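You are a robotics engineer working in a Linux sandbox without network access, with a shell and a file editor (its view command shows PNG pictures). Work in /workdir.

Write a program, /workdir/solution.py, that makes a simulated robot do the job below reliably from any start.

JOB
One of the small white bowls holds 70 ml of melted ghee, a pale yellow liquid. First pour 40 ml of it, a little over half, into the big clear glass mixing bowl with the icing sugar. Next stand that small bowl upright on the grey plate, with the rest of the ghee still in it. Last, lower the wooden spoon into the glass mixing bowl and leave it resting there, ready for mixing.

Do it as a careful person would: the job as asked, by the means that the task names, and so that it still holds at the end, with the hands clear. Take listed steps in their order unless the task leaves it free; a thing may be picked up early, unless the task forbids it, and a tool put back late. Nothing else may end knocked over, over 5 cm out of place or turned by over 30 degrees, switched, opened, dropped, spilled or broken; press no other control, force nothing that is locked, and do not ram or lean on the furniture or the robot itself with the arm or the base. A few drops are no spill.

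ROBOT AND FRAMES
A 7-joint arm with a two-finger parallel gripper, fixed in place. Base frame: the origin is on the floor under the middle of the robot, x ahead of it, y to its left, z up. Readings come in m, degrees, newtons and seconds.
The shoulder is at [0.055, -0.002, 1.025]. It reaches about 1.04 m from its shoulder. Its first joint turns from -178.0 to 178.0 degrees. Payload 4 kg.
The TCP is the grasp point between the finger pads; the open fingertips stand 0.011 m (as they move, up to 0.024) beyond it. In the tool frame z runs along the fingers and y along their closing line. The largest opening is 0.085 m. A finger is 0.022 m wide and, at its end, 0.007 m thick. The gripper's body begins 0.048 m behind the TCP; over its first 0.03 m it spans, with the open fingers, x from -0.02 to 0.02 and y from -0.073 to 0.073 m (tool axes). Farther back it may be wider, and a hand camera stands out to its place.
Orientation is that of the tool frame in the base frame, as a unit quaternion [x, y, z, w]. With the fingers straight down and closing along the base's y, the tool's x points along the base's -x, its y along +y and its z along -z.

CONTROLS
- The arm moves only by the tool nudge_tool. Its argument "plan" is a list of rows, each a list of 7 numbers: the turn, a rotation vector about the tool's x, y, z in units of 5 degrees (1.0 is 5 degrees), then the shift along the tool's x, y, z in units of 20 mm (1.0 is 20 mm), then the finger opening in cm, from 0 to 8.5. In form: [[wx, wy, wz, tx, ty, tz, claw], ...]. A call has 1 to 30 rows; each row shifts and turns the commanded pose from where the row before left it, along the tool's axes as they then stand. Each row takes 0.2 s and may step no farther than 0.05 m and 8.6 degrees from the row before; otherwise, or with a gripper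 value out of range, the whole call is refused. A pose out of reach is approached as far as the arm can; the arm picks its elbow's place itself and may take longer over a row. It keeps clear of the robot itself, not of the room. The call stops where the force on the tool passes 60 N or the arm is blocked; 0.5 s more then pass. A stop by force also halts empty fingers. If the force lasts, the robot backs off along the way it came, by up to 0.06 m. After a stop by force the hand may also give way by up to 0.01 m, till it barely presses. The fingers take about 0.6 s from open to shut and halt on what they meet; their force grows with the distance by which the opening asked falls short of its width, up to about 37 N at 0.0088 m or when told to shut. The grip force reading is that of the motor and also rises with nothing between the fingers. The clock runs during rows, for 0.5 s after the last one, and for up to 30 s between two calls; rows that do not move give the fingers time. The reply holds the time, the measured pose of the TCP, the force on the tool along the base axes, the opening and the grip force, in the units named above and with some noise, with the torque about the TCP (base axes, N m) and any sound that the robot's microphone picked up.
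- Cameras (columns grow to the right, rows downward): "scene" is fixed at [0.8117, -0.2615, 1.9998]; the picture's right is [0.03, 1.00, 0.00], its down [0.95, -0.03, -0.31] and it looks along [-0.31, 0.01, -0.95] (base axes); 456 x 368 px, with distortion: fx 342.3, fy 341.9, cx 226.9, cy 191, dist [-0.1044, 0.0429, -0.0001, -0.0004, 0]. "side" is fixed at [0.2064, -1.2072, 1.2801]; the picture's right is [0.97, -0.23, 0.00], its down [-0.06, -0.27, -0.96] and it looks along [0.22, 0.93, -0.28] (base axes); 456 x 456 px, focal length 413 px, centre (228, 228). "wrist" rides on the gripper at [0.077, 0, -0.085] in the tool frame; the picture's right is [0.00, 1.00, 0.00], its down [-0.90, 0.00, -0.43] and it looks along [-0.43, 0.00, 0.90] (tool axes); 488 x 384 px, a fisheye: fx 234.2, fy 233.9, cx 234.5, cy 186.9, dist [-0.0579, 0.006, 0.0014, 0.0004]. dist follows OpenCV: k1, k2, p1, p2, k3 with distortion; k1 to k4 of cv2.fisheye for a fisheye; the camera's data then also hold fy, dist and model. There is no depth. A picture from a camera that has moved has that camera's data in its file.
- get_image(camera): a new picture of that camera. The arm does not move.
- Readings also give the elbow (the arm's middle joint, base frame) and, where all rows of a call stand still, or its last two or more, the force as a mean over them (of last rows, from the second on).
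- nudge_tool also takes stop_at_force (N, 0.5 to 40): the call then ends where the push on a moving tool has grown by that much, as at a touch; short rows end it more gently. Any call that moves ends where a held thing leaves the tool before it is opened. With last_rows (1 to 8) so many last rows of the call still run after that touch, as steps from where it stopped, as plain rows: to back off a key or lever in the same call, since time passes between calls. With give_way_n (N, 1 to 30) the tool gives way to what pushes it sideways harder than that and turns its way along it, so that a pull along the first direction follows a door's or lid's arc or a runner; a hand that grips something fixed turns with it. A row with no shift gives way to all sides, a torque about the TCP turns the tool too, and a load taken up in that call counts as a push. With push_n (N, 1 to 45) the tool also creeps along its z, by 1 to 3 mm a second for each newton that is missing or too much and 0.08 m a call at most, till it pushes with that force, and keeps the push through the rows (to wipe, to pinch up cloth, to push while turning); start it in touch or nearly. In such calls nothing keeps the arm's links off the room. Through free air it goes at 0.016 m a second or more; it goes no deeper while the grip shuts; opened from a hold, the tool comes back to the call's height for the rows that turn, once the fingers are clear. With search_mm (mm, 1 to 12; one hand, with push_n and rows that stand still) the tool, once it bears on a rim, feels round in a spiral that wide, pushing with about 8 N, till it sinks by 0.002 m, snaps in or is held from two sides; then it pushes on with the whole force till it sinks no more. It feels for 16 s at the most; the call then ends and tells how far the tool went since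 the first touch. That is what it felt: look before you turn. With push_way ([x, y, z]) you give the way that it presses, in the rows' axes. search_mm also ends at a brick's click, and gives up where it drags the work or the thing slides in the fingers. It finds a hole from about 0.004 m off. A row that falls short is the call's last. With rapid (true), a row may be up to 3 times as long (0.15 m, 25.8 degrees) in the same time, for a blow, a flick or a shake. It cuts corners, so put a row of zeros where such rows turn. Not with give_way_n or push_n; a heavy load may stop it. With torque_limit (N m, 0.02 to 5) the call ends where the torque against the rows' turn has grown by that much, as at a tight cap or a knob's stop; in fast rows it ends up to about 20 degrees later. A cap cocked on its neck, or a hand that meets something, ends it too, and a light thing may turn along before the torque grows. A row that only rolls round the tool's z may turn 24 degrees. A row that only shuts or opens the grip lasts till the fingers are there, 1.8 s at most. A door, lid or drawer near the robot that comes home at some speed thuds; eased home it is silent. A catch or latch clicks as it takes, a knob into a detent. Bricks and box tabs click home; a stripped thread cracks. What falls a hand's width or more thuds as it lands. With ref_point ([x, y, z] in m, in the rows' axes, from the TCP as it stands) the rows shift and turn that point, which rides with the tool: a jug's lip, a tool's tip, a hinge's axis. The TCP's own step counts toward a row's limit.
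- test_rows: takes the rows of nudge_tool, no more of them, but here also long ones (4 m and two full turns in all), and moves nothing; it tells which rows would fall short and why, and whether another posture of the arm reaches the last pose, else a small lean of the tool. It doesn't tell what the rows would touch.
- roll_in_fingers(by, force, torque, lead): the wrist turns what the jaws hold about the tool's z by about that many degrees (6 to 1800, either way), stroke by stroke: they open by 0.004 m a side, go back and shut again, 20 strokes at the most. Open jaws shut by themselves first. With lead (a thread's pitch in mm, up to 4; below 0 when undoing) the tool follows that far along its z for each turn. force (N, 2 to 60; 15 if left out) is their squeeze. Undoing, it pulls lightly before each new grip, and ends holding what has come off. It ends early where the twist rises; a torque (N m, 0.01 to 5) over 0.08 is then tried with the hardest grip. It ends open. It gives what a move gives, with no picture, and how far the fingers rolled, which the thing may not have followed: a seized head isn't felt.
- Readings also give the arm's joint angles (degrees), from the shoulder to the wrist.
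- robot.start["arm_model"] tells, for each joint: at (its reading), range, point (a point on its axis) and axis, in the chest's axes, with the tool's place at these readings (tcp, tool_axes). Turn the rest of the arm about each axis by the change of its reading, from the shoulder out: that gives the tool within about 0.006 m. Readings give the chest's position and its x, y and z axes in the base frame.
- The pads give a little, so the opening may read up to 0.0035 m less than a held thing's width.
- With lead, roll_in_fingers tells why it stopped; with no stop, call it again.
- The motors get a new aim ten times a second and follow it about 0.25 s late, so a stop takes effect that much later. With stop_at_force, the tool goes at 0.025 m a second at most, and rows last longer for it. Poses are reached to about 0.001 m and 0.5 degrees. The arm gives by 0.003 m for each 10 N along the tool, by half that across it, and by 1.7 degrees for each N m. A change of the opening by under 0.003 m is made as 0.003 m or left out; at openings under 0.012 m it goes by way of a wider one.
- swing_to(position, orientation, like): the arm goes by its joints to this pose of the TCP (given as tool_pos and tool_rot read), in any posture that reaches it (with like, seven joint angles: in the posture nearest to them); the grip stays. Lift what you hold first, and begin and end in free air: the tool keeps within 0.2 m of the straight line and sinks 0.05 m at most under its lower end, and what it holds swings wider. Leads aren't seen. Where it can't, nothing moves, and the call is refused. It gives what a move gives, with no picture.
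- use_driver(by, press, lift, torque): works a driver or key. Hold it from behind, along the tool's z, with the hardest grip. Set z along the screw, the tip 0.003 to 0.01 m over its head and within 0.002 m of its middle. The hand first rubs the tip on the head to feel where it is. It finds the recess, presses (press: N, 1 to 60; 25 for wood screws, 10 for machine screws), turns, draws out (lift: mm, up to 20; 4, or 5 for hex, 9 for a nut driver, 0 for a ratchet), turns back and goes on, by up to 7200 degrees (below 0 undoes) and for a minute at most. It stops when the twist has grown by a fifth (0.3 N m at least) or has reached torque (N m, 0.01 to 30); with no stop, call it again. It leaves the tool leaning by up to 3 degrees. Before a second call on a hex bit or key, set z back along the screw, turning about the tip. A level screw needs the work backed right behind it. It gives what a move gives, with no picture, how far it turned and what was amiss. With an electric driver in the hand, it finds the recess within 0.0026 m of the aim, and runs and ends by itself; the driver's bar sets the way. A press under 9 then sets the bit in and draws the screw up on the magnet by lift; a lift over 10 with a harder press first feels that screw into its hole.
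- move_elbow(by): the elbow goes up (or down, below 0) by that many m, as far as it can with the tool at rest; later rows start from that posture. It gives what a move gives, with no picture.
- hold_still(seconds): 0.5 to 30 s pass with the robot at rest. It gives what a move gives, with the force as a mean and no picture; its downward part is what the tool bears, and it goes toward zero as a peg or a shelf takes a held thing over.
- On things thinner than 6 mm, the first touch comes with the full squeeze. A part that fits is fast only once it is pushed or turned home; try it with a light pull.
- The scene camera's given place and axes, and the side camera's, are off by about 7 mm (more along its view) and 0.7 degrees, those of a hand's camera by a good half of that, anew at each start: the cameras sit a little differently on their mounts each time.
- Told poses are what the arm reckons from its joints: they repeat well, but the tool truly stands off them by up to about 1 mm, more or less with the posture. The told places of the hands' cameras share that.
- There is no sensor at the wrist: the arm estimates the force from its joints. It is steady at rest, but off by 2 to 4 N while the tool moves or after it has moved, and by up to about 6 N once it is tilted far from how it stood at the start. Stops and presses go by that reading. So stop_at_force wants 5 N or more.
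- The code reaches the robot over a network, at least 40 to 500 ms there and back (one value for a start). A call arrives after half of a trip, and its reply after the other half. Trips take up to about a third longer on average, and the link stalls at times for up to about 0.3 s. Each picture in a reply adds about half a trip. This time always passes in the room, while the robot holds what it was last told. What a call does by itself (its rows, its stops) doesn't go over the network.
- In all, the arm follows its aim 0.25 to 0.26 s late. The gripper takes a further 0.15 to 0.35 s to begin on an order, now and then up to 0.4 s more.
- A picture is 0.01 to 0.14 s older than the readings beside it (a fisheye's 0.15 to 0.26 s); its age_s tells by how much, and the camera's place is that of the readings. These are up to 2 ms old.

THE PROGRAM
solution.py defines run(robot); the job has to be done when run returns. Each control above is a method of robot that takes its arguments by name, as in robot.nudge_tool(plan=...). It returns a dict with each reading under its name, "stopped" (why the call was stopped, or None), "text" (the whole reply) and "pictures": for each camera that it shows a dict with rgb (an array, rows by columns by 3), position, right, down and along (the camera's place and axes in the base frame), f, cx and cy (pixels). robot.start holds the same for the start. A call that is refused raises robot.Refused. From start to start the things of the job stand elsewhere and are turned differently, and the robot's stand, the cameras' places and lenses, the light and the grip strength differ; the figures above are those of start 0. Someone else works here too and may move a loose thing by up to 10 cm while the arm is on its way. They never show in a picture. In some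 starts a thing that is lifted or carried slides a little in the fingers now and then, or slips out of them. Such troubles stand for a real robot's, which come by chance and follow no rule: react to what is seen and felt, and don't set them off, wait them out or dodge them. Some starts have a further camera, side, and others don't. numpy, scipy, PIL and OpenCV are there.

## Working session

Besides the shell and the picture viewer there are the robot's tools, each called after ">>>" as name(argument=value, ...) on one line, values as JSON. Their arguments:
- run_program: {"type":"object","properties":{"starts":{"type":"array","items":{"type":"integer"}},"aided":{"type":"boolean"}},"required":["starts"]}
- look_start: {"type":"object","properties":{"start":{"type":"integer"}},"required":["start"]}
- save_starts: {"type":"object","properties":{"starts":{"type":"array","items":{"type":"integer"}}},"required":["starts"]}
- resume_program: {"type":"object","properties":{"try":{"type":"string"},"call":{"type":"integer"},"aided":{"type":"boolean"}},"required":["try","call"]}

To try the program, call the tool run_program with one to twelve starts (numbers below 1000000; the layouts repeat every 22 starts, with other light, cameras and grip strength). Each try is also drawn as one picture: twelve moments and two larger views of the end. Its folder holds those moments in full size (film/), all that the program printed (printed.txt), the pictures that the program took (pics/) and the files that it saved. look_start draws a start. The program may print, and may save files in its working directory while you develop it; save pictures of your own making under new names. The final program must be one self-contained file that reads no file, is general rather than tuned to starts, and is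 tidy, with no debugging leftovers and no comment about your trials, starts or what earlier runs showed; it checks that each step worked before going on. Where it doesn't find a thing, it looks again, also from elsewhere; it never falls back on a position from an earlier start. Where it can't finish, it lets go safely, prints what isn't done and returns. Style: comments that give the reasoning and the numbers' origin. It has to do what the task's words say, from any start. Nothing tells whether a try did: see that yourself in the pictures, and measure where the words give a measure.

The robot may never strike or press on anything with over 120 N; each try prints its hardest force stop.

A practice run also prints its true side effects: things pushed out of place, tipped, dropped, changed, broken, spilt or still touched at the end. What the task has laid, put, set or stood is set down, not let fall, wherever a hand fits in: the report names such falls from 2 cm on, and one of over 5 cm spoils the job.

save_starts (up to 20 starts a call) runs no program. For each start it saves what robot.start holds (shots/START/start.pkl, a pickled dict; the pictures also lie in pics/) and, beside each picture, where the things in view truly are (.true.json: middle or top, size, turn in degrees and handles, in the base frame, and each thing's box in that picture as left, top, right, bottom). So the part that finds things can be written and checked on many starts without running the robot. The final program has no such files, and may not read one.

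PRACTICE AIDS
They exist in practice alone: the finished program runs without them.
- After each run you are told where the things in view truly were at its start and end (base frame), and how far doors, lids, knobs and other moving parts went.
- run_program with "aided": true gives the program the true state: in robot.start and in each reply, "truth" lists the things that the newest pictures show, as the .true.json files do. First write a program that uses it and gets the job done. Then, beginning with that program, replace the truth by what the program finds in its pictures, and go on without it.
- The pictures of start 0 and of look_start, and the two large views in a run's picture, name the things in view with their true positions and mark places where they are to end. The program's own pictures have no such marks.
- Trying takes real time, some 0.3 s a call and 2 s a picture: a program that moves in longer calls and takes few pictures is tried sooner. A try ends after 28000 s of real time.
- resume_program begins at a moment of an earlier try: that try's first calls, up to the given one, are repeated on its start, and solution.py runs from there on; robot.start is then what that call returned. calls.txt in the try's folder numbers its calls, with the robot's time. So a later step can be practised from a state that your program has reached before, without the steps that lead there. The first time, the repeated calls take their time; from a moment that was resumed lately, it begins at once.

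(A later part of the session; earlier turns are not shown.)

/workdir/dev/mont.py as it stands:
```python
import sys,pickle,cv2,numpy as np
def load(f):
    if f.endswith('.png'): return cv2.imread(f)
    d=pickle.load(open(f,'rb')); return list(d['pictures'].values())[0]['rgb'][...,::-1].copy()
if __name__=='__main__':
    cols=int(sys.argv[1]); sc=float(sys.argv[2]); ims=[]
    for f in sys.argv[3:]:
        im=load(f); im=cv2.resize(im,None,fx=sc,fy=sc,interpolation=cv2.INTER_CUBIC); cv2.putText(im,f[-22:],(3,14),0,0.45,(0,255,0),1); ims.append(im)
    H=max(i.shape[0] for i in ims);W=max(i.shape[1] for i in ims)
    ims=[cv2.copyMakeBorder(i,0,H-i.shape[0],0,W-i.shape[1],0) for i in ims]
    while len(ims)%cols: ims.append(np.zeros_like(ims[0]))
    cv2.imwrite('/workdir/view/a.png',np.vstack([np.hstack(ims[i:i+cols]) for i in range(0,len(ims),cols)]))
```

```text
truly, parts that move: kitchen scale tare button slides from 0 (shut) to 2 (open) mm: -0 at the start, -0 to -0 on the way, -0 at the end; dial turns from 0 (shut) to 355 (open) degrees: 0 at the start, 0 to 0 on the way, 0 at the end
#examine shift [ 2.39413226  0.70225829 -3.38873584] ml [np.float64(69.96398670575715), np.float64(72.01843535947945)]
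#bowl overlap 20.4 tilt 0.4 ml 69.1 score 1.00 w 0.0056 [-0.5 43.2 16.4]
#bowl overlap 16.2 tilt 5.4 ml 59.7 score 1.00 w 0.0056 [-0.  43.2 20.3]
#bowl overlap 15.9 tilt 0.6 ml 69.4 score 1.00 w 0.0056 [-0.3 43.2 20.6]
#bowl overlap 13.5 tilt 4.5 ml 54.1 score 1.00 w 0.0053 [-0.2 43.2 22.5]
Could not yet pour 40 ml of ghee into the mixing bowl: the bowl is sliding out of the fingers.
#set down True gap -3.3
#examine shift [ 3.06151263  1.43475866 -3.24521648] ml [np.float64(70.02632287974379), np.float64(71.3966966541047)]
Could not yet pour 40 ml of ghee into the mixing bowl: the fingers met something beside the bowl.
#examine shift [ 2.53248083  0.92829665 -2.8622059 ] ml [np.float64(70.01057329300963), np.float64(71.84281319119704)]
#bowl overlap 18.6 tilt 2.8 ml 68.3 score 1.00 w 0.0056 [-2.3 43.2 17.4]
#bowl overlap 19.0 tilt 0.4 ml 66.4 score 1.00 w 0.0056 [-1.9 43.2 17.1]
#bowl overlap 20.2 tilt 0.2 ml 69.1 score 1.00 w 0.0056 [-1.7 43.2 15.9]
#bowl overlap 19.2 tilt 0.2 ml 67.7 score 1.00 w 0.0056 [-1.9 43.2 17. ]
#bowl overlap 18.5 tilt 0.1 ml 67.7 score 1.00 w 0.0056 [-2.  43.2 17.7]
#bowl overlap 17.9 tilt 0.5 ml 68.2 score 1.00 w 0.0056 [-2.1 43.2 18.3]
#bowl overlap 18.8 tilt 0.5 ml 37.4 score 1.00 w 0.0056 [-1.9 43.2 17.4]
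#tilt 47.9 aim 37.6 after 39.7 abs 37.4 keep 31.0
#bowl overlap 18.8 tilt 0.2 ml 29.1 score 1.00 w 0.0056 [-1.6 43.2 17.5]
#tilt 51.4 aim 31.0 after 31.3 abs 29.1 keep 31.0
Poured about 40 ml of ghee; 31 ml are left.
#bowl overlap 19.6 tilt 0.8 ml 38.3 score 0.99 w 0.0056 [-1.3 43.2 16.6]
#bowl overlap 19.4 tilt 0.2 ml 26.2 score 1.00 w 0.0056 [-1.7 43.2 16.7]
#bowl overlap 20.7 tilt 0.3 ml 29.4 score 1.00 w 0.0056 [-1.  43.2 15.6]
#bowl overlap 21.9 tilt 0.8 ml 33.2 score 0.90 w 0.0056 [-1.  43.2 14.2]
#bowl overlap 21.6 tilt 1.1 ml 29.7 score 0.92 w 0.0056 [-1.5 43.2 14.5]
#bowl overlap 22.1 tilt 0.1 ml 29.6 score 0.91 w 0.0056 [-1.7 43.2 13.8]
#set down True gap -1.3
The small bowl stands on the plate with about 33 ml of ghee.
#spoon hover 0.61 2.8
#spoon held 0.53 [-4.66641902 -0.67697676  0.34668706] [ 1.15509381e-17 -8.80973262e-01 -1.06791243e-01] w 0.012
#spoon held 0.81 [ 0.93384583 -0.96717823  0.10545769] [-1.04245746e-16  1.71498634e-01  1.47578179e-01] w 0.012
#mixing moved 6
#spoon down True [-0.16800944 -0.59023668 10.9597744 ]
#spoon rest 0.78
The spoon rests in the mixing bowl.

start 8: the program ran to its end; ended at 161 s after 86 calls; force stops 0; side effects: none; picture: runs/012_start8/film.png
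truly, at the start (base frame, m): small bowl middle [0.23, 0.892, 0.888], turned 15.0 degrees; mixing bowl middle [0.45, 0.7, 0.919], turned 0.0 degrees; side plate middle [0.16, 0.339, 0.87], turned 118.0 degrees; wooden spoon middle [0.646, 0.29, 0.868], turned -171.0 degrees
truly, at the end (base frame, m): small bowl middle [0.164, 0.343, 0.894], turned -38.0 degrees; mixing bowl middle [0.45, 0.7, 0.919], turned 0.0 degrees; side plate middle [0.16, 0.339, 0.87], turned 118.0 degrees; wooden spoon middle [0.409, 0.703, 0.946], turned -21.0 degrees; pinch bowl middle [0.261, 0.663, 0.881], turned 0.0 degrees; fluted ramekin middle [0.23, 0.737, 0.879], turned 0.0 degrees; place mat middle [0.466, 0.76, 0.861], its own corners [[0.299, 0.52, 0.862], [0.632, 0.52, 0.862], [0.632, 1.0, 0.862], [0.299, 1.0, 0.862]], 100% lying open
truly, parts that move: kitchen scale tare button slides from 0 (shut) to 2 (open) mm: -0 at the start, -0 to -0 on the way, -0 at the end
#examine shift [2.06940847 2.24636282 1.63507218] ml [np.float64(69.17091266193852), np.float64(71.98592573735003)]
#bowl overlap 23.7 tilt 1.0 ml 72.2 score 0.99 w 0.007 [-2.8 43.2 12.1]
#bowl overlap 23.0 tilt 0.5 ml 72.2 score 0.99 w 0.007 [-3.3 43.2 12.7]
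#bowl overlap 24.1 tilt 0.6 ml 71.6 score 0.99 w 0.007 [-2.9 43.2 11.6]
#bowl overlap 23.0 tilt 1.1 ml 69.5 score 1.00 w 0.007 [-2.9 43.2 13. ]
#bowl overlap 22.9 tilt 0.1 ml 69.6 score 1.00 w 0.007 [-2.4 43.2 13.6]
#bowl overlap 22.3 tilt 0.1 ml 69.7 score 1.00 w 0.007 [-2.8 43.2 14. ]
#bowl overlap 22.3 tilt 0.1 ml 37.6 score 0.96 w 0.007 [-2.7 43.2 14.1]
#tilt 48.0 aim 37.2 after 38.3 abs 37.6 keep 30.6
#bowl overlap 22.1 tilt 0.6 ml 29.3 score 1.00 w 0.007 [-2.4 43.2 14.7]
#tilt 51.2 aim 30.6 after 30.0 abs 29.3 keep 30.6
Poured about 41 ml of ghee; 30 ml are left.
#bowl overlap 22.5 tilt 0.8 ml 30.9 score 1.00 w 0.007 [-2.4 43.2 14.1]
#bowl overlap 22.9 tilt 0.5 ml 29.1 score 1.00 w 0.007 [-2.  43.2 13.8]
#bowl overlap 21.7 tilt 0.3 ml 30.7 score 0.98 w 0.007 [-2.2 43.2 15.3]
#bowl overlap 21.3 tilt 0.4 ml 27.7 score 1.00 w 0.007 [-2.5 43.2 15.6]
#bowl overlap 22.4 tilt 0.1 ml 25.5 score 1.00 w 0.007 [-1.8 43.2 14.7]
#set down True gap -4.2
The small bowl stands on the plate with about 31 ml of ghee.
#spoon hover 0.56 1.8
#spoon held 0.68 [ 0.0773415   0.82282785 -4.51936295] [-5.91339168e-17  6.31637619e+00 -6.74492506e-02] w 0.0122
#spoon held 0.76 [-7.78622199  0.0456466  -6.64081123] [-1.73078972e-15  9.84544936e+00 -1.46111381e-01] w 0.0122
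#mixing moved 4
#spoon down True [0.013159   0.51230771 4.95265092]
#spoon rest 0.74
The spoon rests in the mixing bowl.

start 10: the program ran to its end; ended at 153 s after 82 calls; force stops 0; side effects: none; picture: runs/012_start10/film.png
truly, at the start (base frame, m): small bowl middle [0.851, 0.238, 0.888], turned -85.0 degrees; mixing bowl middle [0.765, -0.105, 0.919], turned 72.0 degrees; side plate middle [0.278, 0.174, 0.87], turned -75.0 degrees; wooden spoon middle [0.304, -0.098, 0.868], turned -179.0 degrees
truly, at the end (base frame, m): small bowl middle [0.282, 0.183, 0.894], turned -109.0 degrees; mixing bowl middle [0.765, -0.105, 0.919], turned 72.0 degrees; side plate middle [0.278, 0.174, 0.87], turned -75.0 degrees; wooden spoon middle [0.741, -0.064, 0.943], turned -72.0 degrees; place mat middle [0.71, -0.066, 0.861], its own corners [[0.47, 0.1, 0.862], [0.47, -0.232, 0.862], [0.95, -0.233, 0.862], [0.95, 0.1, 0.862]], 100% lying open; pinch bowl middle [0.613, 0.139, 0.881], turned -90.0 degrees; spatula middle [0.58, -0.335, 0.864], turned -8.0 degrees; fluted ramekin middle [0.687, 0.17, 0.879], turned -90.0 degrees
truly, parts that move: kitchen scale tare button slides from 0 (shut) to 2 (open) mm: -0 at the start, -0 to -0 on the way, -0 at the end
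#examine shift [ 3.67854257 -1.43225312 -0.26345164] ml [np.float64(69.43749862291581), np.float64(71.9807167182046)]
#bowl overlap 25.4 tilt 4.8 ml 70.3 score 1.00 w 0.0059 [-1.3 43.2 10.1]
#bowl overlap 25.8 tilt 0.7 ml 68.8 score 1.00 w 0.0059 [-1.3 43.2  9.6]
#bowl overlap 25.6 tilt 0.5 ml 71.1 score 0.95 w 0.0059 [-0.9 43.2  9.9]
#bowl overlap 25.3 tilt 0.3 ml 69.6 score 1.00 w 0.0059 [-0.5 43.2 10.4]
#bowl overlap 24.5 tilt 0.1 ml 70.0 score 1.00 w 0.0059 [ 0.  43.2 11.5]
#bowl overlap 24.1 tilt 0.4 ml 69.6 score 1.00 w 0.0059 [-0.1 43.2 11.8]
#bowl overlap 23.9 tilt 0.3 ml 37.3 score 1.00 w 0.0059 [-0.2 43.2 12.1]
#tilt 48.0 aim 37.4 after 38.2 abs 37.3 keep 30.7
#bowl overlap 24.0 tilt 0.1 ml 30.9 score 1.00 w 0.0059 [ 0.1 43.2 12. ]
#tilt 51.0 aim 30.7 after 31.8 abs 30.9 keep 30.7
Poured about 39 ml of ghee; 32 ml are left.
#bowl overlap 25.9 tilt 0.8 ml 31.2 score 1.00 w 0.0059 [ 0.4 43.2  9.9]
#bowl overlap 25.9 tilt 0.2 ml 34.9 score 0.87 w 0.0059 [-0.1 43.2  9.8]
#bowl overlap 25.9 tilt 0.2 ml 23.0 score 1.00 w 0.0059 [-0.5 43.2  9.7]
#bowl overlap 26.9 tilt 0.6 ml 31.1 score 0.95 w 0.0059 [-0.2 43.2  8.7]
#bowl overlap 26.3 tilt 0.4 ml 30.2 score 1.00 w 0.0059 [-0.4 43.2  9.3]
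#set down True gap 0.9
The small bowl stands on the plate with about 31 ml of ghee.
#spoon hover 0.81 7.5
#spoon held 0.70 [ 0.27694603  1.02402779 -3.70874162] [ 1.16655629e-18  5.51697695e+00 -9.79382707e-02] w 0.012
#spoon held 0.79 [-0.3136213  -0.49850043 -1.46005264] [ 1.62721631e-16  2.29033494e+00 -3.48278823e-01] w 0.012
#mixing moved 14
#spoon down True [-0.30094062  1.96854456  6.52597457]
#spoon rest 0.79
The spoon rests in the mixing bowl.

start 12: the program ran to its end; ended at 172 s after 82 calls; force stops 0; side effects: wooden spoon was let fall 2 cm into its place; picture: runs/012_start12/film.png
truly, at the start (base frame, m): small bowl middle [0.799, -0.175, 0.888], turned -169.0 degrees; mixing bowl middle [0.769, -0.524, 0.919], turned 87.0 degrees; side plate middle [0.265, -0.261, 0.87], turned 179.0 degrees; wooden spoon middle [0.279, -0.547, 0.868], turned 55.0 degrees; dish of chopped pistachios middle [0.55, -0.05, 0.875], turned -90.0 degrees; pestle middle [0.53, 0.15, 0.879], turned -82.0 degrees
truly, at the end (base frame, m): small bowl middle [0.272, -0.261, 0.894], turned 106.0 degrees; mixing bowl middle [0.769, -0.523, 0.919], turned 88.0 degrees; side plate middle [0.265, -0.261, 0.87], turned 179.0 degrees; wooden spoon middle [0.715, -0.523, 0.949], turned -145.0 degrees; place mat middle [0.71, -0.466, 0.861], its own corners [[0.47, -0.299, 0.862], [0.47, -0.632, 0.862], [0.95, -0.633, 0.862], [0.95, -0.3, 0.862]], 100% lying open; pinch bowl middle [0.613, -0.261, 0.881], turned -90.0 degrees; fluted ramekin middle [0.687, -0.23, 0.879], turned -90.0 degrees
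truly, parts that move: kitchen scale tare button slides from 0 (shut) to 2 (open) mm: -0 at the start, -0 to -0 on the way, -0 at the end; utensil drawer slides from 0 (shut) to 340 (open) mm: 0 at the start, 0 to 0 on the way, 0 at the end; dial turns from 0 (shut) to 355 (open) degrees: 0 at the start, 0 to 0 on the way, 0 at the end
#examine shift [-0.06440422  5.3071865   5.22983959] ml [np.float64(68.20828031288737), np.float64(70.90801183181574)]
#bowl overlap 19.4 tilt 1.6 ml 65.9 score 1.00 w 0.0073 [-3.2 43.2 17.6]
#bowl overlap 19.1 tilt 0.1 ml 67.3 score 0.99 w 0.0073 [-3.6 43.2 17.7]
#bowl overlap 19.3 tilt 0.6 ml 67.9 score 1.00 w 0.0073 [-3.2 43.2 17.8]
#bowl overlap 19.1 tilt 1.1 ml 66.0 score 1.00 w 0.0073 [-3.  43.2 18.2]
#bowl overlap 18.1 tilt 0.8 ml 62.7 score 0.98 w 0.0073 [-3.2 43.2 19.5]
#bowl overlap 18.1 tilt 0.2 ml 31.8 score 0.96 w 0.0073 [-2.8 43.2 19.9]
#tilt 48.5 aim 36.2 after 37.4 abs 31.8 keep 29.6
#bowl overlap 18.3 tilt 0.3 ml 24.1 score 0.96 w 0.0067 [-2.8 43.2 19.7]
#tilt 51.7 aim 29.6 after 29.5 abs 24.1 keep 29.6
Poured about 40 ml of ghee; 30 ml are left.
#bowl overlap 17.6 tilt 0.4 ml 24.4 score 0.96 w 0.0067 [-3.1 43.2 20.4]
#bowl overlap 17.1 tilt 0.5 ml 24.0 score 0.98 w 0.0067 [-3.4 43.2 20.8]
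#bowl overlap 17.6 tilt 0.3 ml 22.7 score 0.96 w 0.0067 [-3.1 43.2 20.4]
#bowl overlap 17.3 tilt 0.7 ml 23.8 score 0.97 w 0.0067 [-3.5 43.2 20.5]
#bowl overlap 17.0 tilt 0.3 ml 21.5 score 0.98 w 0.0067 [-3.8 43.2 20.5]
#set down False gap -7.4
The small bowl stands on the plate with about 31 ml of ghee.
#spoon hover 0.61 8.7
#spoon held 0.74 [-1.72649175 -0.22815862 -4.58631627] [2.35062220e-16 6.83932200e+00 2.24615651e-01] w 0.0119
#spoon held 0.77 [-5.28956012 -0.3384227  -5.5261378 ] [-2.22178846e-16  8.81480688e+00  1.26390331e-01] w 0.0119
#mixing moved 18
#spoon down False [ 0.17447069 -0.38168205 -4.00196126]
#spoon rest 0.37
The spoon rests in the mixing bowl.

start 13: the program ran to its end; ended at 228 s after 130 calls; force stops 0; side effects: none; picture: runs/012_start13/film.png
truly, at the start (base frame, m): small bowl middle [0.845, -0.212, 0.888], turned 71.0 degrees; mixing bowl middle [0.731, -0.438, 0.919], turned 89.0 degrees; side plate middle [0.322, -0.351, 0.87], turned -24.0 degrees; wooden spoon middle [0.273, -0.686, 0.868], turned 90.0 degrees; dish of chopped pistachios middle [0.55, 0.0, 0.875], turned -90.0 degrees; pestle middle [0.53, 0.2, 0.879], turned -82.0 degrees
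truly, at the end (base frame, m): small bowl middle [0.328, -0.349, 0.894], turned 21.0 degrees; mixing bowl middle [0.731, -0.437, 0.919], turned 88.0 degrees; side plate middle [0.322, -0.351, 0.87], turned -24.0 degrees; wooden spoon middle [0.765, -0.381, 0.944], turned -106.0 degrees; pinch bowl middle [0.613, -0.211, 0.881], turned -90.0 degrees; place mat middle [0.71, -0.416, 0.861], its own corners [[0.47, -0.25, 0.862], [0.47, -0.582, 0.862], [0.95, -0.583, 0.862], [0.95, -0.25, 0.862]], 100% lying open; fluted ramekin middle [0.687, -0.18, 0.879], turned -90.0 degrees
truly, parts that move: kitchen scale tare button slides from 0 (shut) to 2 (open) mm: -0 at the start, -0 to -0 on the way, -0 at the end; utensil drawer slides from 0 (shut) to 340 (open) mm: 0 at the start, 0 to 0 on the way, 0 at the end; linen drawer slides from 0 (shut) to 340 (open) mm: 0 at the start, 0 to 0 on the way, 0 at the end
#examine shift [ 0.25581828 -6.33836522 -3.62958238] ml [np.float64(70.91040123827108), np.float64(71.71595886105035)]
#bowl overlap 20.7 tilt 1.5 ml 71.0 score 1.00 w 0.0065 [-0.6 43.2 16.1]
#bowl overlap 20.5 tilt 0.5 ml 67.4 score 1.00 w 0.0065 [-0.4 43.2 16.6]
#bowl overlap 21.6 tilt 0.4 ml 70.9 score 1.00 w 0.0065 [-0.1 43.2 15.4]
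#bowl overlap 20.0 tilt 0.4 ml 64.8 score 1.00 w 0.0065 [ 0.  43.2 17.2]
#bowl overlap 19.9 tilt 0.4 ml 67.7 score 0.99 w 0.0065 [ 0.5 43.2 17.5]
#bowl overlap 19.1 tilt 2.4 ml 36.5 score 0.98 w 0.0061 [ 1.3 43.2 18.4]
#tilt 47.7 aim 38.0 after 39.4 abs 36.5 keep 31.3
Could not yet pour 40 ml of ghee into the mixing bowl: with this grip the mixing bowl is out of reach.
#set down False gap -2.3
#examine shift [-0.0716551  -7.74510232 -3.52042677] ml [np.float64(30.878293838952185), np.float64(32.373237665828945)]
#bowl overlap 23.7 tilt 0.4 ml 28.5 score 0.98 w 0.0065 [ 0.6 43.2 13.5]
#bowl overlap 24.5 tilt 0.7 ml 29.9 score 0.97 w 0.0065 [ 1.  43.2 12.8]
#bowl overlap 24.2 tilt 1.5 ml 29.7 score 0.97 w 0.0065 [ 0.9 43.2 13.1]
Poured about 40 ml of ghee; 32 ml are left.
#bowl overlap 23.6 tilt 0.3 ml 24.0 score 0.96 w 0.0065 [ 1.2 43.2 13.9]
#bowl overlap 23.1 tilt 0.1 ml 22.9 score 0.99 w 0.0065 [ 1.3 43.2 14.6]
#bowl overlap 23.3 tilt 0.4 ml 29.1 score 0.94 w 0.0065 [ 1.9 43.2 14.6]
#bowl overlap 22.9 tilt 0.5 ml 23.0 score 0.94 w 0.0065 [ 1.7 43.2 15. ]
#bowl overlap 22.9 tilt 0.2 ml 26.8 score 0.96 w 0.0065 [ 1.8 43.2 15. ]
#bowl overlap 23.2 tilt 0.4 ml 31.1 score 0.97 w 0.0065 [ 1.6 43.2 14.6]
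#set down False gap -8.1
The small bowl stands on the plate with about 31 ml of ghee.
#spoon hover 0.66 3.9
#spoon held 0.59 [-19.32864209   0.42136208   1.17230926] [-1.86558815e-17 -4.53041895e+00  6.37740945e-01] w 0.0116
Could not yet lay the spoon into the mixing bowl: with this grip the spoon can't be laid into the mixing bowl.
#spoon hover 0.66 3.1
#spoon held 0.53 [ 5.11544058  0.53514184 -0.35142336] [8.15399293e-18 1.29094995e+00 2.48946326e-01] w 0.0116
#spoon held 0.64 [ 0.89707981 -0.58292144  1.70685381] [-1.57875040e-15 -5.52055677e+00 -3.25155386e-01] w 0.0116
#mixing moved 9
#spoon down True [-6.67372339  7.80124701  8.63290643]
#spoon rest 0.77
The spoon rests in the mixing bowl.

start 14: the program ran to its end; ended at 225 s after 132 calls; force stops 0; side effects: none; picture: runs/012_start14/film.png
truly, at the start (base frame, m): small bowl middle [0.885, -0.112, 0.888], turned -96.0 degrees; mixing bowl middle [0.742, -0.423, 0.919], turned -180.0 degrees; side plate middle [0.385, -0.02, 0.87], turned 129.0 degrees; wooden spoon middle [0.376, -0.558, 0.868], turned 87.0 degrees
truly, at the end (base frame, m): small bowl middle [0.383, -0.018, 0.894], turned -129.0 degrees; mixing bowl middle [0.742, -0.423, 0.919], turned -180.0 degrees; side plate middle [0.385, -0.02, 0.87], turned 129.0 degrees; wooden spoon middle [0.764, -0.38, 0.943], turned -112.0 degrees; pinch bowl middle [0.663, -0.211, 0.881], turned -90.0 degrees; place mat middle [0.76, -0.416, 0.861], its own corners [[0.52, -0.249, 0.862], [0.52, -0.582, 0.862], [1.0, -0.582, 0.862], [1.0, -0.249, 0.862]], 100% lying open; fluted ramekin middle [0.737, -0.18, 0.879], turned -90.0 degrees
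truly, parts that move: kitchen scale tare button slides from 0 (shut) to 2 (open) mm: -0 at the start, -0 to -0 on the way, -0 at the end
#examine shift [ 3.60084223 -1.06211612  4.12619285] ml [np.float64(69.81925007977173), np.float64(72.24777493306927)]
#bowl overlap 18.0 tilt 2.6 ml 67.1 score 0.98 w 0.0064 [ 1.  43.2 20.7]
#bowl overlap 18.3 tilt 0.3 ml 70.7 score 1.00 w 0.0064 [ 0.7 43.2 20.2]
#bowl overlap 17.8 tilt 0.3 ml 67.7 score 1.00 w 0.0064 [ 0.6 43.2 20.7]
#bowl overlap 16.9 tilt 3.6 ml 59.5 score 1.00 w 0.0059 [ 0.2 43.2 21. ]
#bowl overlap 14.4 tilt 1.3 ml 63.3 score 1.00 w 0.0059 [-0.9 43.2 23. ]
#bowl overlap 15.3 tilt 1.0 ml 35.7 score 1.00 w 0.0059 [-0.2 43.2 22.5]
#tilt 47.8 aim 37.7 after 42.3 abs 35.7 keep 31.0
#bowl overlap 14.3 tilt 3.8 ml 26.4 score 1.00 w 0.0055 [ 0.2 43.2 22.9]
Could not yet pour 40 ml of ghee into the mixing bowl: with this grip the mixing bowl is out of reach.
#set down False gap -3.8
Could not yet pour 40 ml of ghee into the mixing bowl: the bowl of ghee can't be made out from nearby.
#examine shift [ 4.41852963 -0.66612538  3.1707773 ] ml [np.float64(29.261545819156524), np.float64(31.03682995514067)]
#bowl overlap 24.5 tilt 1.7 ml 26.7 score 0.98 w 0.0068 [ 2.5 43.2 14.2]
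#bowl overlap 24.3 tilt 0.2 ml 28.0 score 1.00 w 0.0068 [ 2.2 43.2 14.3]
#bowl overlap 24.3 tilt 0.4 ml 26.5 score 0.99 w 0.0068 [ 2.4 43.2 14.4]
Poured about 41 ml of ghee; 30 ml are left.
#bowl overlap 23.5 tilt 1.4 ml 25.9 score 1.00 w 0.0068 [ 2.2 43.2 15.4]
#bowl overlap 23.8 tilt 0.2 ml 28.4 score 1.00 w 0.0068 [ 2.3 43.2 15. ]
#bowl overlap 23.0 tilt 0.4 ml 22.7 score 1.00 w 0.0068 [ 1.6 43.2 15.5]
#bowl overlap 23.4 tilt 0.2 ml 27.1 score 1.00 w 0.0068 [ 1.4 43.2 15.1]
#set down True gap -5.6
The small bowl stands on the plate with about 29 ml of ghee.
#spoon hover 0.63 3.5
Could not yet lay the spoon into the mixing bowl: the fingers missed the spoon.
#spoon hover 0.65 3.7
#spoon held 0.70 [ 2.21049691 -1.07121509 -3.91356034] [-1.71205838e-17  6.57136352e+00  1.37404845e-01] w 0.0121
#spoon held 0.75 [-3.75796798  1.50044952 -3.52555111] [1.03906579e-15 5.60680064e+00 1.19285901e-01] w 0.0117
#mixing moved 11
#spoon down True [0.23085058 0.01909722 2.91181748]
#spoon rest 0.76
The spoon rests in the mixing bowl.

start 17: the program ran to its end; ended at 169 s after 84 calls; force stops 0; side effects: none; picture: runs/012_start17/film.png
truly, at the start (base frame, m): small bowl middle [0.889, -0.254, 0.888], turned -8.0 degrees; mixing bowl middle [0.79, -0.483, 0.919], turned 80.0 degrees; side plate middle [0.358, -0.181, 0.87], turned 152.0 degrees; wooden spoon middle [0.345, -0.646, 0.868], turned 95.0 degrees; pinch bowl middle [0.663, -0.261, 0.881], turned -90.0 degrees
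truly, at the end (base frame, m): small bowl middle [0.363, -0.185, 0.894], turned -71.0 degrees; mixing bowl middle [0.79, -0.483, 0.919], turned 80.0 degrees; side plate middle [0.358, -0.181, 0.87], turned 152.0 degrees; wooden spoon middle [0.775, -0.525, 0.944], turned 75.0 degrees; pinch bowl middle [0.663, -0.261, 0.881], turned -90.0 degrees; place mat middle [0.76, -0.466, 0.861], its own corners [[0.52, -0.3, 0.862], [0.52, -0.633, 0.862], [1.0, -0.633, 0.862], [1.0, -0.3, 0.862]], 100% lying open; fluted ramekin middle [0.737, -0.23, 0.879], turned -90.0 degrees
truly, parts that move: kitchen scale tare button slides from 0 (shut) to 2 (open) mm: -0 at the start, -0 to -0 on the way, -0 at the end; utensil drawer slides from 0 (shut) to 340 (open) mm: 0 at the start, 0 to 0 on the way, 0 at the end; linen drawer slides from 0 (shut) to 340 (open) mm: 0 at the start, 0 to 0 on the way, 0 at the end; dial turns from 0 (shut) to 355 (open) degrees: 0 at the start, 0 to 0 on the way, 0 at the end
#examine shift [2.12738394 2.91502527 2.18828608] ml [np.float64(69.27212889685394), np.float64(71.37717994077968)]
#bowl overlap 19.6 tilt 1.2 ml 64.6 score 1.00 w 0.0068 [-4.6 43.2 16.1]
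#bowl overlap 19.3 tilt 0.4 ml 64.2 score 1.00 w 0.0068 [-5.1 43.2 16.2]
#bowl overlap 20.2 tilt 0.2 ml 64.8 score 1.00 w 0.0068 [-4.7 43.2 15.3]
#bowl overlap 19.2 tilt 0.8 ml 59.0 score 1.00 w 0.0068 [-4.7 43.2 16.6]
#bowl overlap 19.2 tilt 0.4 ml 64.4 score 1.00 w 0.0068 [-4.7 43.2 16.5]
#bowl overlap 19.5 tilt 0.4 ml 65.0 score 1.00 w 0.0068 [-4.7 43.2 16.1]
#bowl overlap 19.1 tilt 0.3 ml 35.4 score 1.00 w 0.0068 [-4.7 43.2 16.6]
#tilt 48.1 aim 37.0 after 39.8 abs 35.4 keep 30.3
#bowl overlap 19.2 tilt 0.2 ml 24.4 score 1.00 w 0.0068 [-4.4 43.2 16.8]
#tilt 52.0 aim 30.3 after 28.6 abs 24.4 keep 30.3
Poured about 42 ml of ghee; 29 ml are left.
#bowl overlap 20.9 tilt 1.7 ml 25.0 score 1.00 w 0.0068 [-4.2 43.2 14.8]
#bowl overlap 20.9 tilt 1.1 ml 27.4 score 0.96 w 0.0068 [-4.9 43.2 14.3]
#bowl overlap 19.9 tilt 1.5 ml 24.9 score 1.00 w 0.0068 [-4.4 43.2 15.9]
#bowl overlap 20.2 tilt 0.4 ml 24.7 score 1.00 w 0.0068 [-4.7 43.2 15.3]
#bowl overlap 19.9 tilt 0.1 ml 24.6 score 1.00 w 0.0068 [-4.9 43.2 15.5]
#set down True gap -5.1
The small bowl stands on the plate with about 29 ml of ghee.
#spoon hover 0.57 2.4
#spoon held 0.70 [-2.77684835 -0.36681729 -0.63216494] [ 1.08716322e-17  1.02117707e+00 -1.91121528e-01] w 0.0116
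#spoon held 0.52 [-0.73272521  0.50658371 -0.21941908] [ 1.52534718e-15  1.59891661e+00 -1.14773132e-01] w 0.0116
#mixing moved 0
#spoon down True [-0.04587145 -0.44494864  2.58939187]
#spoon rest 0.76
The spoon rests in the mixing bowl.

start 19: the program ran to its end; ended at 191 s after 121 calls; force stops 0; side effects: none; picture: runs/012_start19/film.png
truly, at the start (base frame, m): small bowl middle [0.811, -0.118, 0.888], turned 108.0 degrees; mixing bowl middle [0.734, -0.459, 0.919], turned -17.0 degrees; side plate middle [0.298, -0.017, 0.87], turned 62.0 degrees; wooden spoon middle [0.298, -0.602, 0.868], turned -89.0 degrees
truly, at the end (base frame, m): small bowl middle [0.31, -0.011, 0.894], turned 42.0 degrees; mixing bowl middle [0.734, -0.459, 0.919], turned -17.0 degrees; side plate middle [0.298, -0.017, 0.87], turned 62.0 degrees; wooden spoon middle [0.701, -0.424, 0.946], turned -51.0 degrees; pinch bowl middle [0.613, -0.211, 0.881], turned -90.0 degrees; place mat middle [0.71, -0.416, 0.861], its own corners [[0.47, -0.249, 0.862], [0.47, -0.582, 0.862], [0.95, -0.582, 0.862], [0.95, -0.249, 0.862]], 100% lying open; fluted ramekin middle [0.687, -0.18, 0.879], turned -90.0 degrees
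truly, parts that move: kitchen scale tare button slides from 0 (shut) to 2 (open) mm: -0 at the start, -0 to -0 on the way, -0 at the end
#examine shift [ 4.00485577 -0.77436109  7.28952849] ml [np.float64(68.33121958798046), np.float64(71.47034530352053)]
#bowl overlap 22.9 tilt 3.4 ml 72.6 score 0.89 w 0.0064 [-2.  43.2 13.3]
#bowl overlap 22.2 tilt 0.4 ml 67.6 score 1.00 w 0.0064 [-2.4 43.2 13.8]
#bowl overlap 21.3 tilt 0.2 ml 70.5 score 0.99 w 0.0064 [-2.7 43.2 14.8]
#bowl overlap 22.5 tilt 0.0 ml 64.6 score 1.00 w 0.0064 [-1.7 43.2 13.9]
#bowl overlap 22.1 tilt 0.4 ml 69.9 score 0.98 w 0.0064 [-0.9 43.2 14.6]
#bowl overlap 22.0 tilt 0.2 ml 38.0 score 0.99 w 0.0064 [-1.1 43.2 14.6]
#tilt 48.3 aim 36.6 after 37.9 abs 38.0 keep 29.9
#bowl overlap 20.8 tilt 3.0 ml 30.8 score 0.94 w 0.0064 [-1.1 43.2 15.6]
Could not yet pour 40 ml of ghee into the mixing bowl: with this grip the mixing bowl is out of reach.
#set down True gap -0.6
#examine shift [ 2.5296828  -0.13472989  6.51173235] ml [np.float64(30.34108462756748), np.float64(32.16543815462992)]
#bowl overlap 24.9 tilt 0.7 ml 33.3 score 0.91 w 0.0067 [-0.6 43.2 11.8]
#bowl overlap 25.0 tilt 0.7 ml 35.4 score 0.83 w 0.0067 [-1.  43.2 11.5]
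#bowl overlap 24.6 tilt 0.6 ml 32.0 score 0.91 w 0.0067 [-0.9 43.2 11.9]
Poured about 39 ml of ghee; 31 ml are left.
#bowl overlap 22.3 tilt 5.6 ml 28.8 score 0.97 w 0.0059 [ 0.1 43.2 14.4]
#bowl overlap 21.2 tilt 4.1 ml 27.5 score 0.98 w 0.0056 [ 0.5 43.2 15.1]
#bowl overlap 21.0 tilt 0.6 ml 25.3 score 0.95 w 0.0056 [ 0.7 43.2 15.3]
#bowl overlap 20.7 tilt 0.9 ml 30.3 score 0.92 w 0.0056 [ 0.8 43.2 15.5]
#set down True gap -4.9
The small bowl stands on the plate with about 31 ml of ghee.
#spoon hover 0.60 3.5
Could not yet lay the spoon into the mixing bowl: the fingers missed the spoon.
#spoon hover 0.60 3.4
#spoon held 0.54 [ 0.83680847 -0.76279294 -0.28670904] [5.88444010e-19 7.25840450e-02 1.25489624e-01] w 0.012
#spoon held 0.80 [-0.93941762 -0.97941706 -2.68560187] [1.23910745e-15 2.49086647e+00 1.48575637e-01] w 0.012
#mixing moved 4
#spoon down True [-0.10031907 -0.31433612  2.07880406]
#spoon rest 0.77
The spoon rests in the mixing bowl.

start 20: the program ran to its end; ended at 232 s after 125 calls; force stops 0; side effects: none; picture: runs/012_start20/film.png
truly, at the start (base frame, m): small bowl middle [0.323, -0.774, 0.888], turned 125.0 degrees; mixing bowl middle [0.048, -0.802, 0.919], turned 169.0 degrees; side plate middle [0.393, -0.31, 0.87], turned -169.0 degrees; wooden spoon middle [0.112, -0.231, 0.868], turned -153.0 degrees; spatula middle [-0.185, -0.53, 0.864], turned -98.0 degrees; teaspoon middle [-0.245, -0.54, 0.867], turned -95.0 degrees; place mat middle [0.084, -0.66, 0.861], its own corners [[0.251, -0.42, 0.862], [-0.082, -0.42, 0.862], [-0.082, -0.9, 0.862], [0.251, -0.9, 0.862]], 100% lying open
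truly, at the end (base frame, m): small bowl middle [0.394, -0.308, 0.894], turned 138.0 degrees; mixing bowl middle [0.048, -0.802, 0.919], turned 169.0 degrees; side plate middle [0.393, -0.31, 0.87], turned -169.0 degrees; wooden spoon middle [0.055, -0.223, 0.868], turned -154.0 degrees; place mat middle [0.084, -0.66, 0.861], its own corners [[0.251, -0.42, 0.862], [-0.082, -0.42, 0.862], [-0.082, -0.9, 0.862], [0.251, -0.9, 0.862]], 100% lying open; pinch bowl middle [0.289, -0.563, 0.881], turned -180.0 degrees; fluted ramekin middle [0.32, -0.637, 0.879], turned 180.0 degrees; spatula middle [-0.185, -0.53, 0.864], turned -98.0 degrees
truly, parts that move: kitchen scale tare button slides from 0 (shut) to 2 (open) mm: -0 at the start, -0 to -0 on the way, -0 at the end
#examine shift [ 3.56729794 -3.01581661  3.97592232] ml [np.float64(68.93822536617803), np.float64(72.7974776266944)]
#bowl overlap 23.9 tilt 3.1 ml 69.6 score 1.00 w 0.0065 [-1.6 43.2 12.3]
#bowl overlap 24.0 tilt 0.7 ml 69.3 score 1.00 w 0.0065 [-1.6 43.2 12.2]
#bowl overlap 23.2 tilt 0.6 ml 69.2 score 1.00 w 0.0065 [-1.9 43.2 13. ]
#bowl overlap 22.9 tilt 0.4 ml 67.5 score 1.00 w 0.0065 [-1.4 43.2 13.6]
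#bowl overlap 22.4 tilt 2.8 ml 69.5 score 1.00 w 0.0061 [-1.1 43.2 13.9]
#bowl overlap 22.5 tilt 0.6 ml 69.4 score 1.00 w 0.0061 [-1.3 43.2 13.7]
#bowl overlap 22.4 tilt 0.3 ml 38.1 score 1.00 w 0.0061 [-1.3 43.2 13.9]
#tilt 47.9 aim 37.5 after 39.4 abs 38.1 keep 30.9
#bowl overlap 21.4 tilt 2.6 ml 29.2 score 0.96 w 0.0061 [-1.  43.2 14.8]
Could not yet pour 40 ml of ghee into the mixing bowl: with this grip the mixing bowl is out of reach.
#set down True gap 0.8
#examine shift [ 3.75280709 -3.14524192  4.15688556] ml [np.float64(29.867756683951605), np.float64(31.59395850078018)]
#bowl overlap 25.4 tilt 3.4 ml 29.8 score 0.92 w 0.0065 [ 0.7 43.2 11.4]
#bowl overlap 26.3 tilt 0.8 ml 29.8 score 0.93 w 0.0065 [ 0.4 43.2 10.1]
#bowl overlap 26.1 tilt 0.4 ml 29.2 score 1.00 w 0.0065 [ 0.2 43.2 10.3]
Poured about 40 ml of ghee; 31 ml are left.
#bowl overlap 24.7 tilt 0.3 ml 29.8 score 1.00 w 0.0065 [ 0.3 43.2 11.9]
#bowl overlap 26.1 tilt 0.3 ml 30.4 score 0.96 w 0.0065 [ 0.4 43.2 10.4]
#bowl overlap 24.0 tilt 1.7 ml 28.1 score 1.00 w 0.0065 [-0.9 43.2 12.4]
#bowl overlap 25.9 tilt 4.1 ml 28.2 score 0.95 w 0.0061 [ 0.6 43.2 10.3]
#set down True gap -2.6
The small bowl stands on the plate with about 29 ml of ghee.
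#spoon hover 0.79 3.7
Could not yet lay the spoon into the mixing bowl: the fingers met something beside the spoon.
Could not yet lay the spoon into the mixing bowl: it found no way there; nothing moved.
Could not yet lay the spoon into the mixing bowl: it found no way there; nothing moved.
Could not yet lay the spoon into the mixing bowl: it found no way there; nothing moved.
Could not yet lay the spoon into the mixing bowl: it found no way there; nothing moved.
Could not yet lay the spoon into the mixing bowl: it found no way there; nothing moved.
Could not yet lay the spoon into the mixing bowl: it found no way there; nothing moved.
Not done: lay the spoon into the mixing bowl.
```

```bash
cd /workdir; head -c 3500 runs/012_start4/printed.txt; ls runs/012_start4/pics | grep png | tr '\n' ' '
```

```text
#examine shift [-0.10963595 -4.83074761 -2.52792255] ml [np.float64(69.88430059694053), np.float64(71.51430971861043)]
#loose 0.75 0.75
#bowl overlap 18.0 tilt 2.0 ml 65.8 score 0.75 w 0.0059 [ 0.3 43.2 20.3]
#bowl overlap 20.3 tilt 0.4 ml 66.1 score 0.93 w 0.0059 [ 1.  43.2 17.9]
#bowl overlap 18.0 tilt 1.0 ml 65.3 score 1.00 w 0.0059 [-0.1 43.2 20. ]
#bowl overlap 17.7 tilt 0.2 ml 67.5 score 1.00 w 0.0059 [-0.3 43.2 20.3]
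#bowl overlap 16.8 tilt 0.7 ml 64.4 score 1.00 w 0.0059 [-0.8 43.2 21.2]
#bowl overlap 17.0 tilt 0.2 ml 33.8 score 1.00 w 0.0059 [-0.8 43.2 20.9]
#tilt 48.0 aim 37.4 after 38.8 abs 33.8 keep 30.7
#bowl overlap 16.5 tilt 0.1 ml 27.5 score 1.00 w 0.0059 [-1.  43.2 21.4]
#tilt 51.3 aim 30.7 after 32.6 abs 27.5 keep 30.7
Poured about 38 ml of ghee; 33 ml are left.
#bowl overlap 17.3 tilt 0.4 ml 23.9 score 1.00 w 0.0059 [-0.3 43.2 20.8]
#bowl overlap 17.4 tilt 0.7 ml 21.2 score 1.00 w 0.0059 [-0.1 43.2 20.8]
#bowl overlap 16.2 tilt 0.3 ml 25.8 score 1.00 w 0.0059 [-0.6 43.2 21.9]
#bowl overlap 17.2 tilt 0.4 ml 29.0 score 0.89 w 0.0059 [-0.1 43.2 21. ]
#loose 0.80 0.81
#bowl overlap 17.9 tilt 0.1 ml 25.0 score 0.80 w 0.0059 [-0.2 43.2 20.1]
#bowl overlap 18.7 tilt 0.3 ml 24.0 score 0.85 w 0.0059 [ 0.8 43.2 19.7]
#set down False gap -5.4
Could not yet stand the small bowl on the plate: the bowl of ghee does not stand where it should.
#examine shift [-1.05073833 -2.98148686 -5.65742895] ml [np.float64(33.79003260201793), np.float64(31.0194831385168)]
Could not yet stand the small bowl on the plate: the bowl of ghee does not stand where it should.
#examine shift [ 0.03692725 -2.30685131 -5.91596792] ml [np.float64(33.44210944680833), np.float64(31.02985780802109)]
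Could not yet stand the small bowl on the plate: the bowl of ghee does not stand where it should.
#examine shift [ 0.19645753 -2.1064023  -6.60084668] ml [np.float64(33.263434150634886), np.float64(30.70001442877859)]
Could not yet stand the small bowl on the plate: the bowl of ghee does not stand where it should.
#examine shift [ 0.13661323 -3.07085506 -5.85953209] ml [np.float64(32.97542655051042), np.float64(30.91802143819306)]
#bowl overlap 25.3 tilt 1.2 ml 27.5 score 0.82 w 0.0059 [ 0.9 43.2 11.6]
#bowl overlap 25.6 tilt 0.4 ml 27.0 score 0.86 w 0.0059 [ 0.6 43.2 11.3]
#loose 0.65 0.66
#bowl overlap 24.5 tilt 0.6 ml 28.5 score 0.65 w 0.0059 [ 0.2 43.2 12.3]
#loose 0.74 0.80
#bowl overlap 21.7 tilt 1.9 ml 29.6 score 0.80 w 0.0059 [-0.2 43.3 13.7]
#set down True gap -3.2
Could not yet stand the small bowl on the plate: the bowl of ghee does not stand where it should.
#examine shift [ 0.18153703 -2.70079128 -5.93283119] ml [np.float64(33.216821260369635), np.float64(31.324434118561047)]
#bowl overlap 24.5 tilt 1.6 ml 28.0 score 0.84 w 0.0065 [ 1.3 43.2 12.8]
#loose 0.68 0.68
#bowl overlap 24.8 tilt 0.6 ml 33.5 score 0.68 w 0.0065 [ 1.7 43.2 12.6]
#loose 0.47 0.44
Could not yet stand the small bowl on the plate: the bowl in the hand can't be made out.
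#set down True gap -2.1
#examine shift [-0.204319   -2.85678271 -5.89420526] ml [np.float64(33.4917928873022), np.float64(31.086049921761017)]
#bowl overlap 22.9 tilt 2.4 ml 26.2 score 0.91 w 0.0056 [-0.1 43.2 14.1]
#bowl overlap 23.6 tilt 0.7 ml 25.0 score 0.85 w 0.0056 [ 0.1 43.2 13.3]
#loose 0.57 0.61
#bowl overlap 24.6 tilt 0.6 ml 29.7 score 0.57 w 0.0056 [ 0.7 43.2 12.3]
#loose 0.73 0.70
#bowl overlap 23.4 tilt 0.5 ml 30.0 score 0.73 w 0.0056 [ 0.  43.2 13.5]
#set down True gap -2.6
Could not yet stand the small 000_scene.png 000_side.png 000_wrist.png 003_wrist.png 005_wrist.png 008_wrist.png 010_wrist.png 013_wrist.png 016_wrist.png 019_wrist.png 021_wrist.png 024_wrist.png 028_wrist.png 037_wrist.png 047_wrist.png 050_wrist.png 053_wrist.png 055_wrist.png 058_wrist.png 060_wrist.png 063_wrist.png 070_wrist.png 076_wrist.png 078_wrist.png 081_wrist.png 083_wrist.png 086_wrist.png 092_wrist.png 094_wrist.png 096_wrist.png 099_wrist.png 101_wrist.png 107_wrist.png 109_wrist.png 111_wrist.png 114_wrist.png 116_wrist.png 118_wrist.png 121_wrist.png 126_wrist.png 129_wrist.png 131_wrist.png 133_wrist.png 136_wrist.png 138_wrist.png 141_wrist.png 143_wrist.png 146_wrist.png 148_wrist.png 155_wrist.png 160_wrist.png 162_wrist.png 164_wrist.png 167_wrist.png 169_wrist.png 171_wrist.png 174_wrist.png 177_wrist.png 179_wrist.png 189_wrist.png 191_wrist.png 193_wrist.png 195_wrist.png 198_wrist.png 200_wrist.png 203_wrist.png 205_wrist.png 207_wrist.png 209_wrist.png 216_wrist.png 221_wrist.png 224_wrist.png 226_wrist.png 228_wrist.png 230_wrist.png 232_wrist.png 236_wrist.png 238_wrist.png 240_wrist.png 242_wrist.png 249_wrist.png 
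```

```bash
cd /workdir && python3 dev/mont.py 3 1.0 runs/012_start4/pics/0{60,63,70,81,83,86}_wrist.png runs/012_start4/pics/1{74,77,79}_wrist.png
```

```text
(no output)
```

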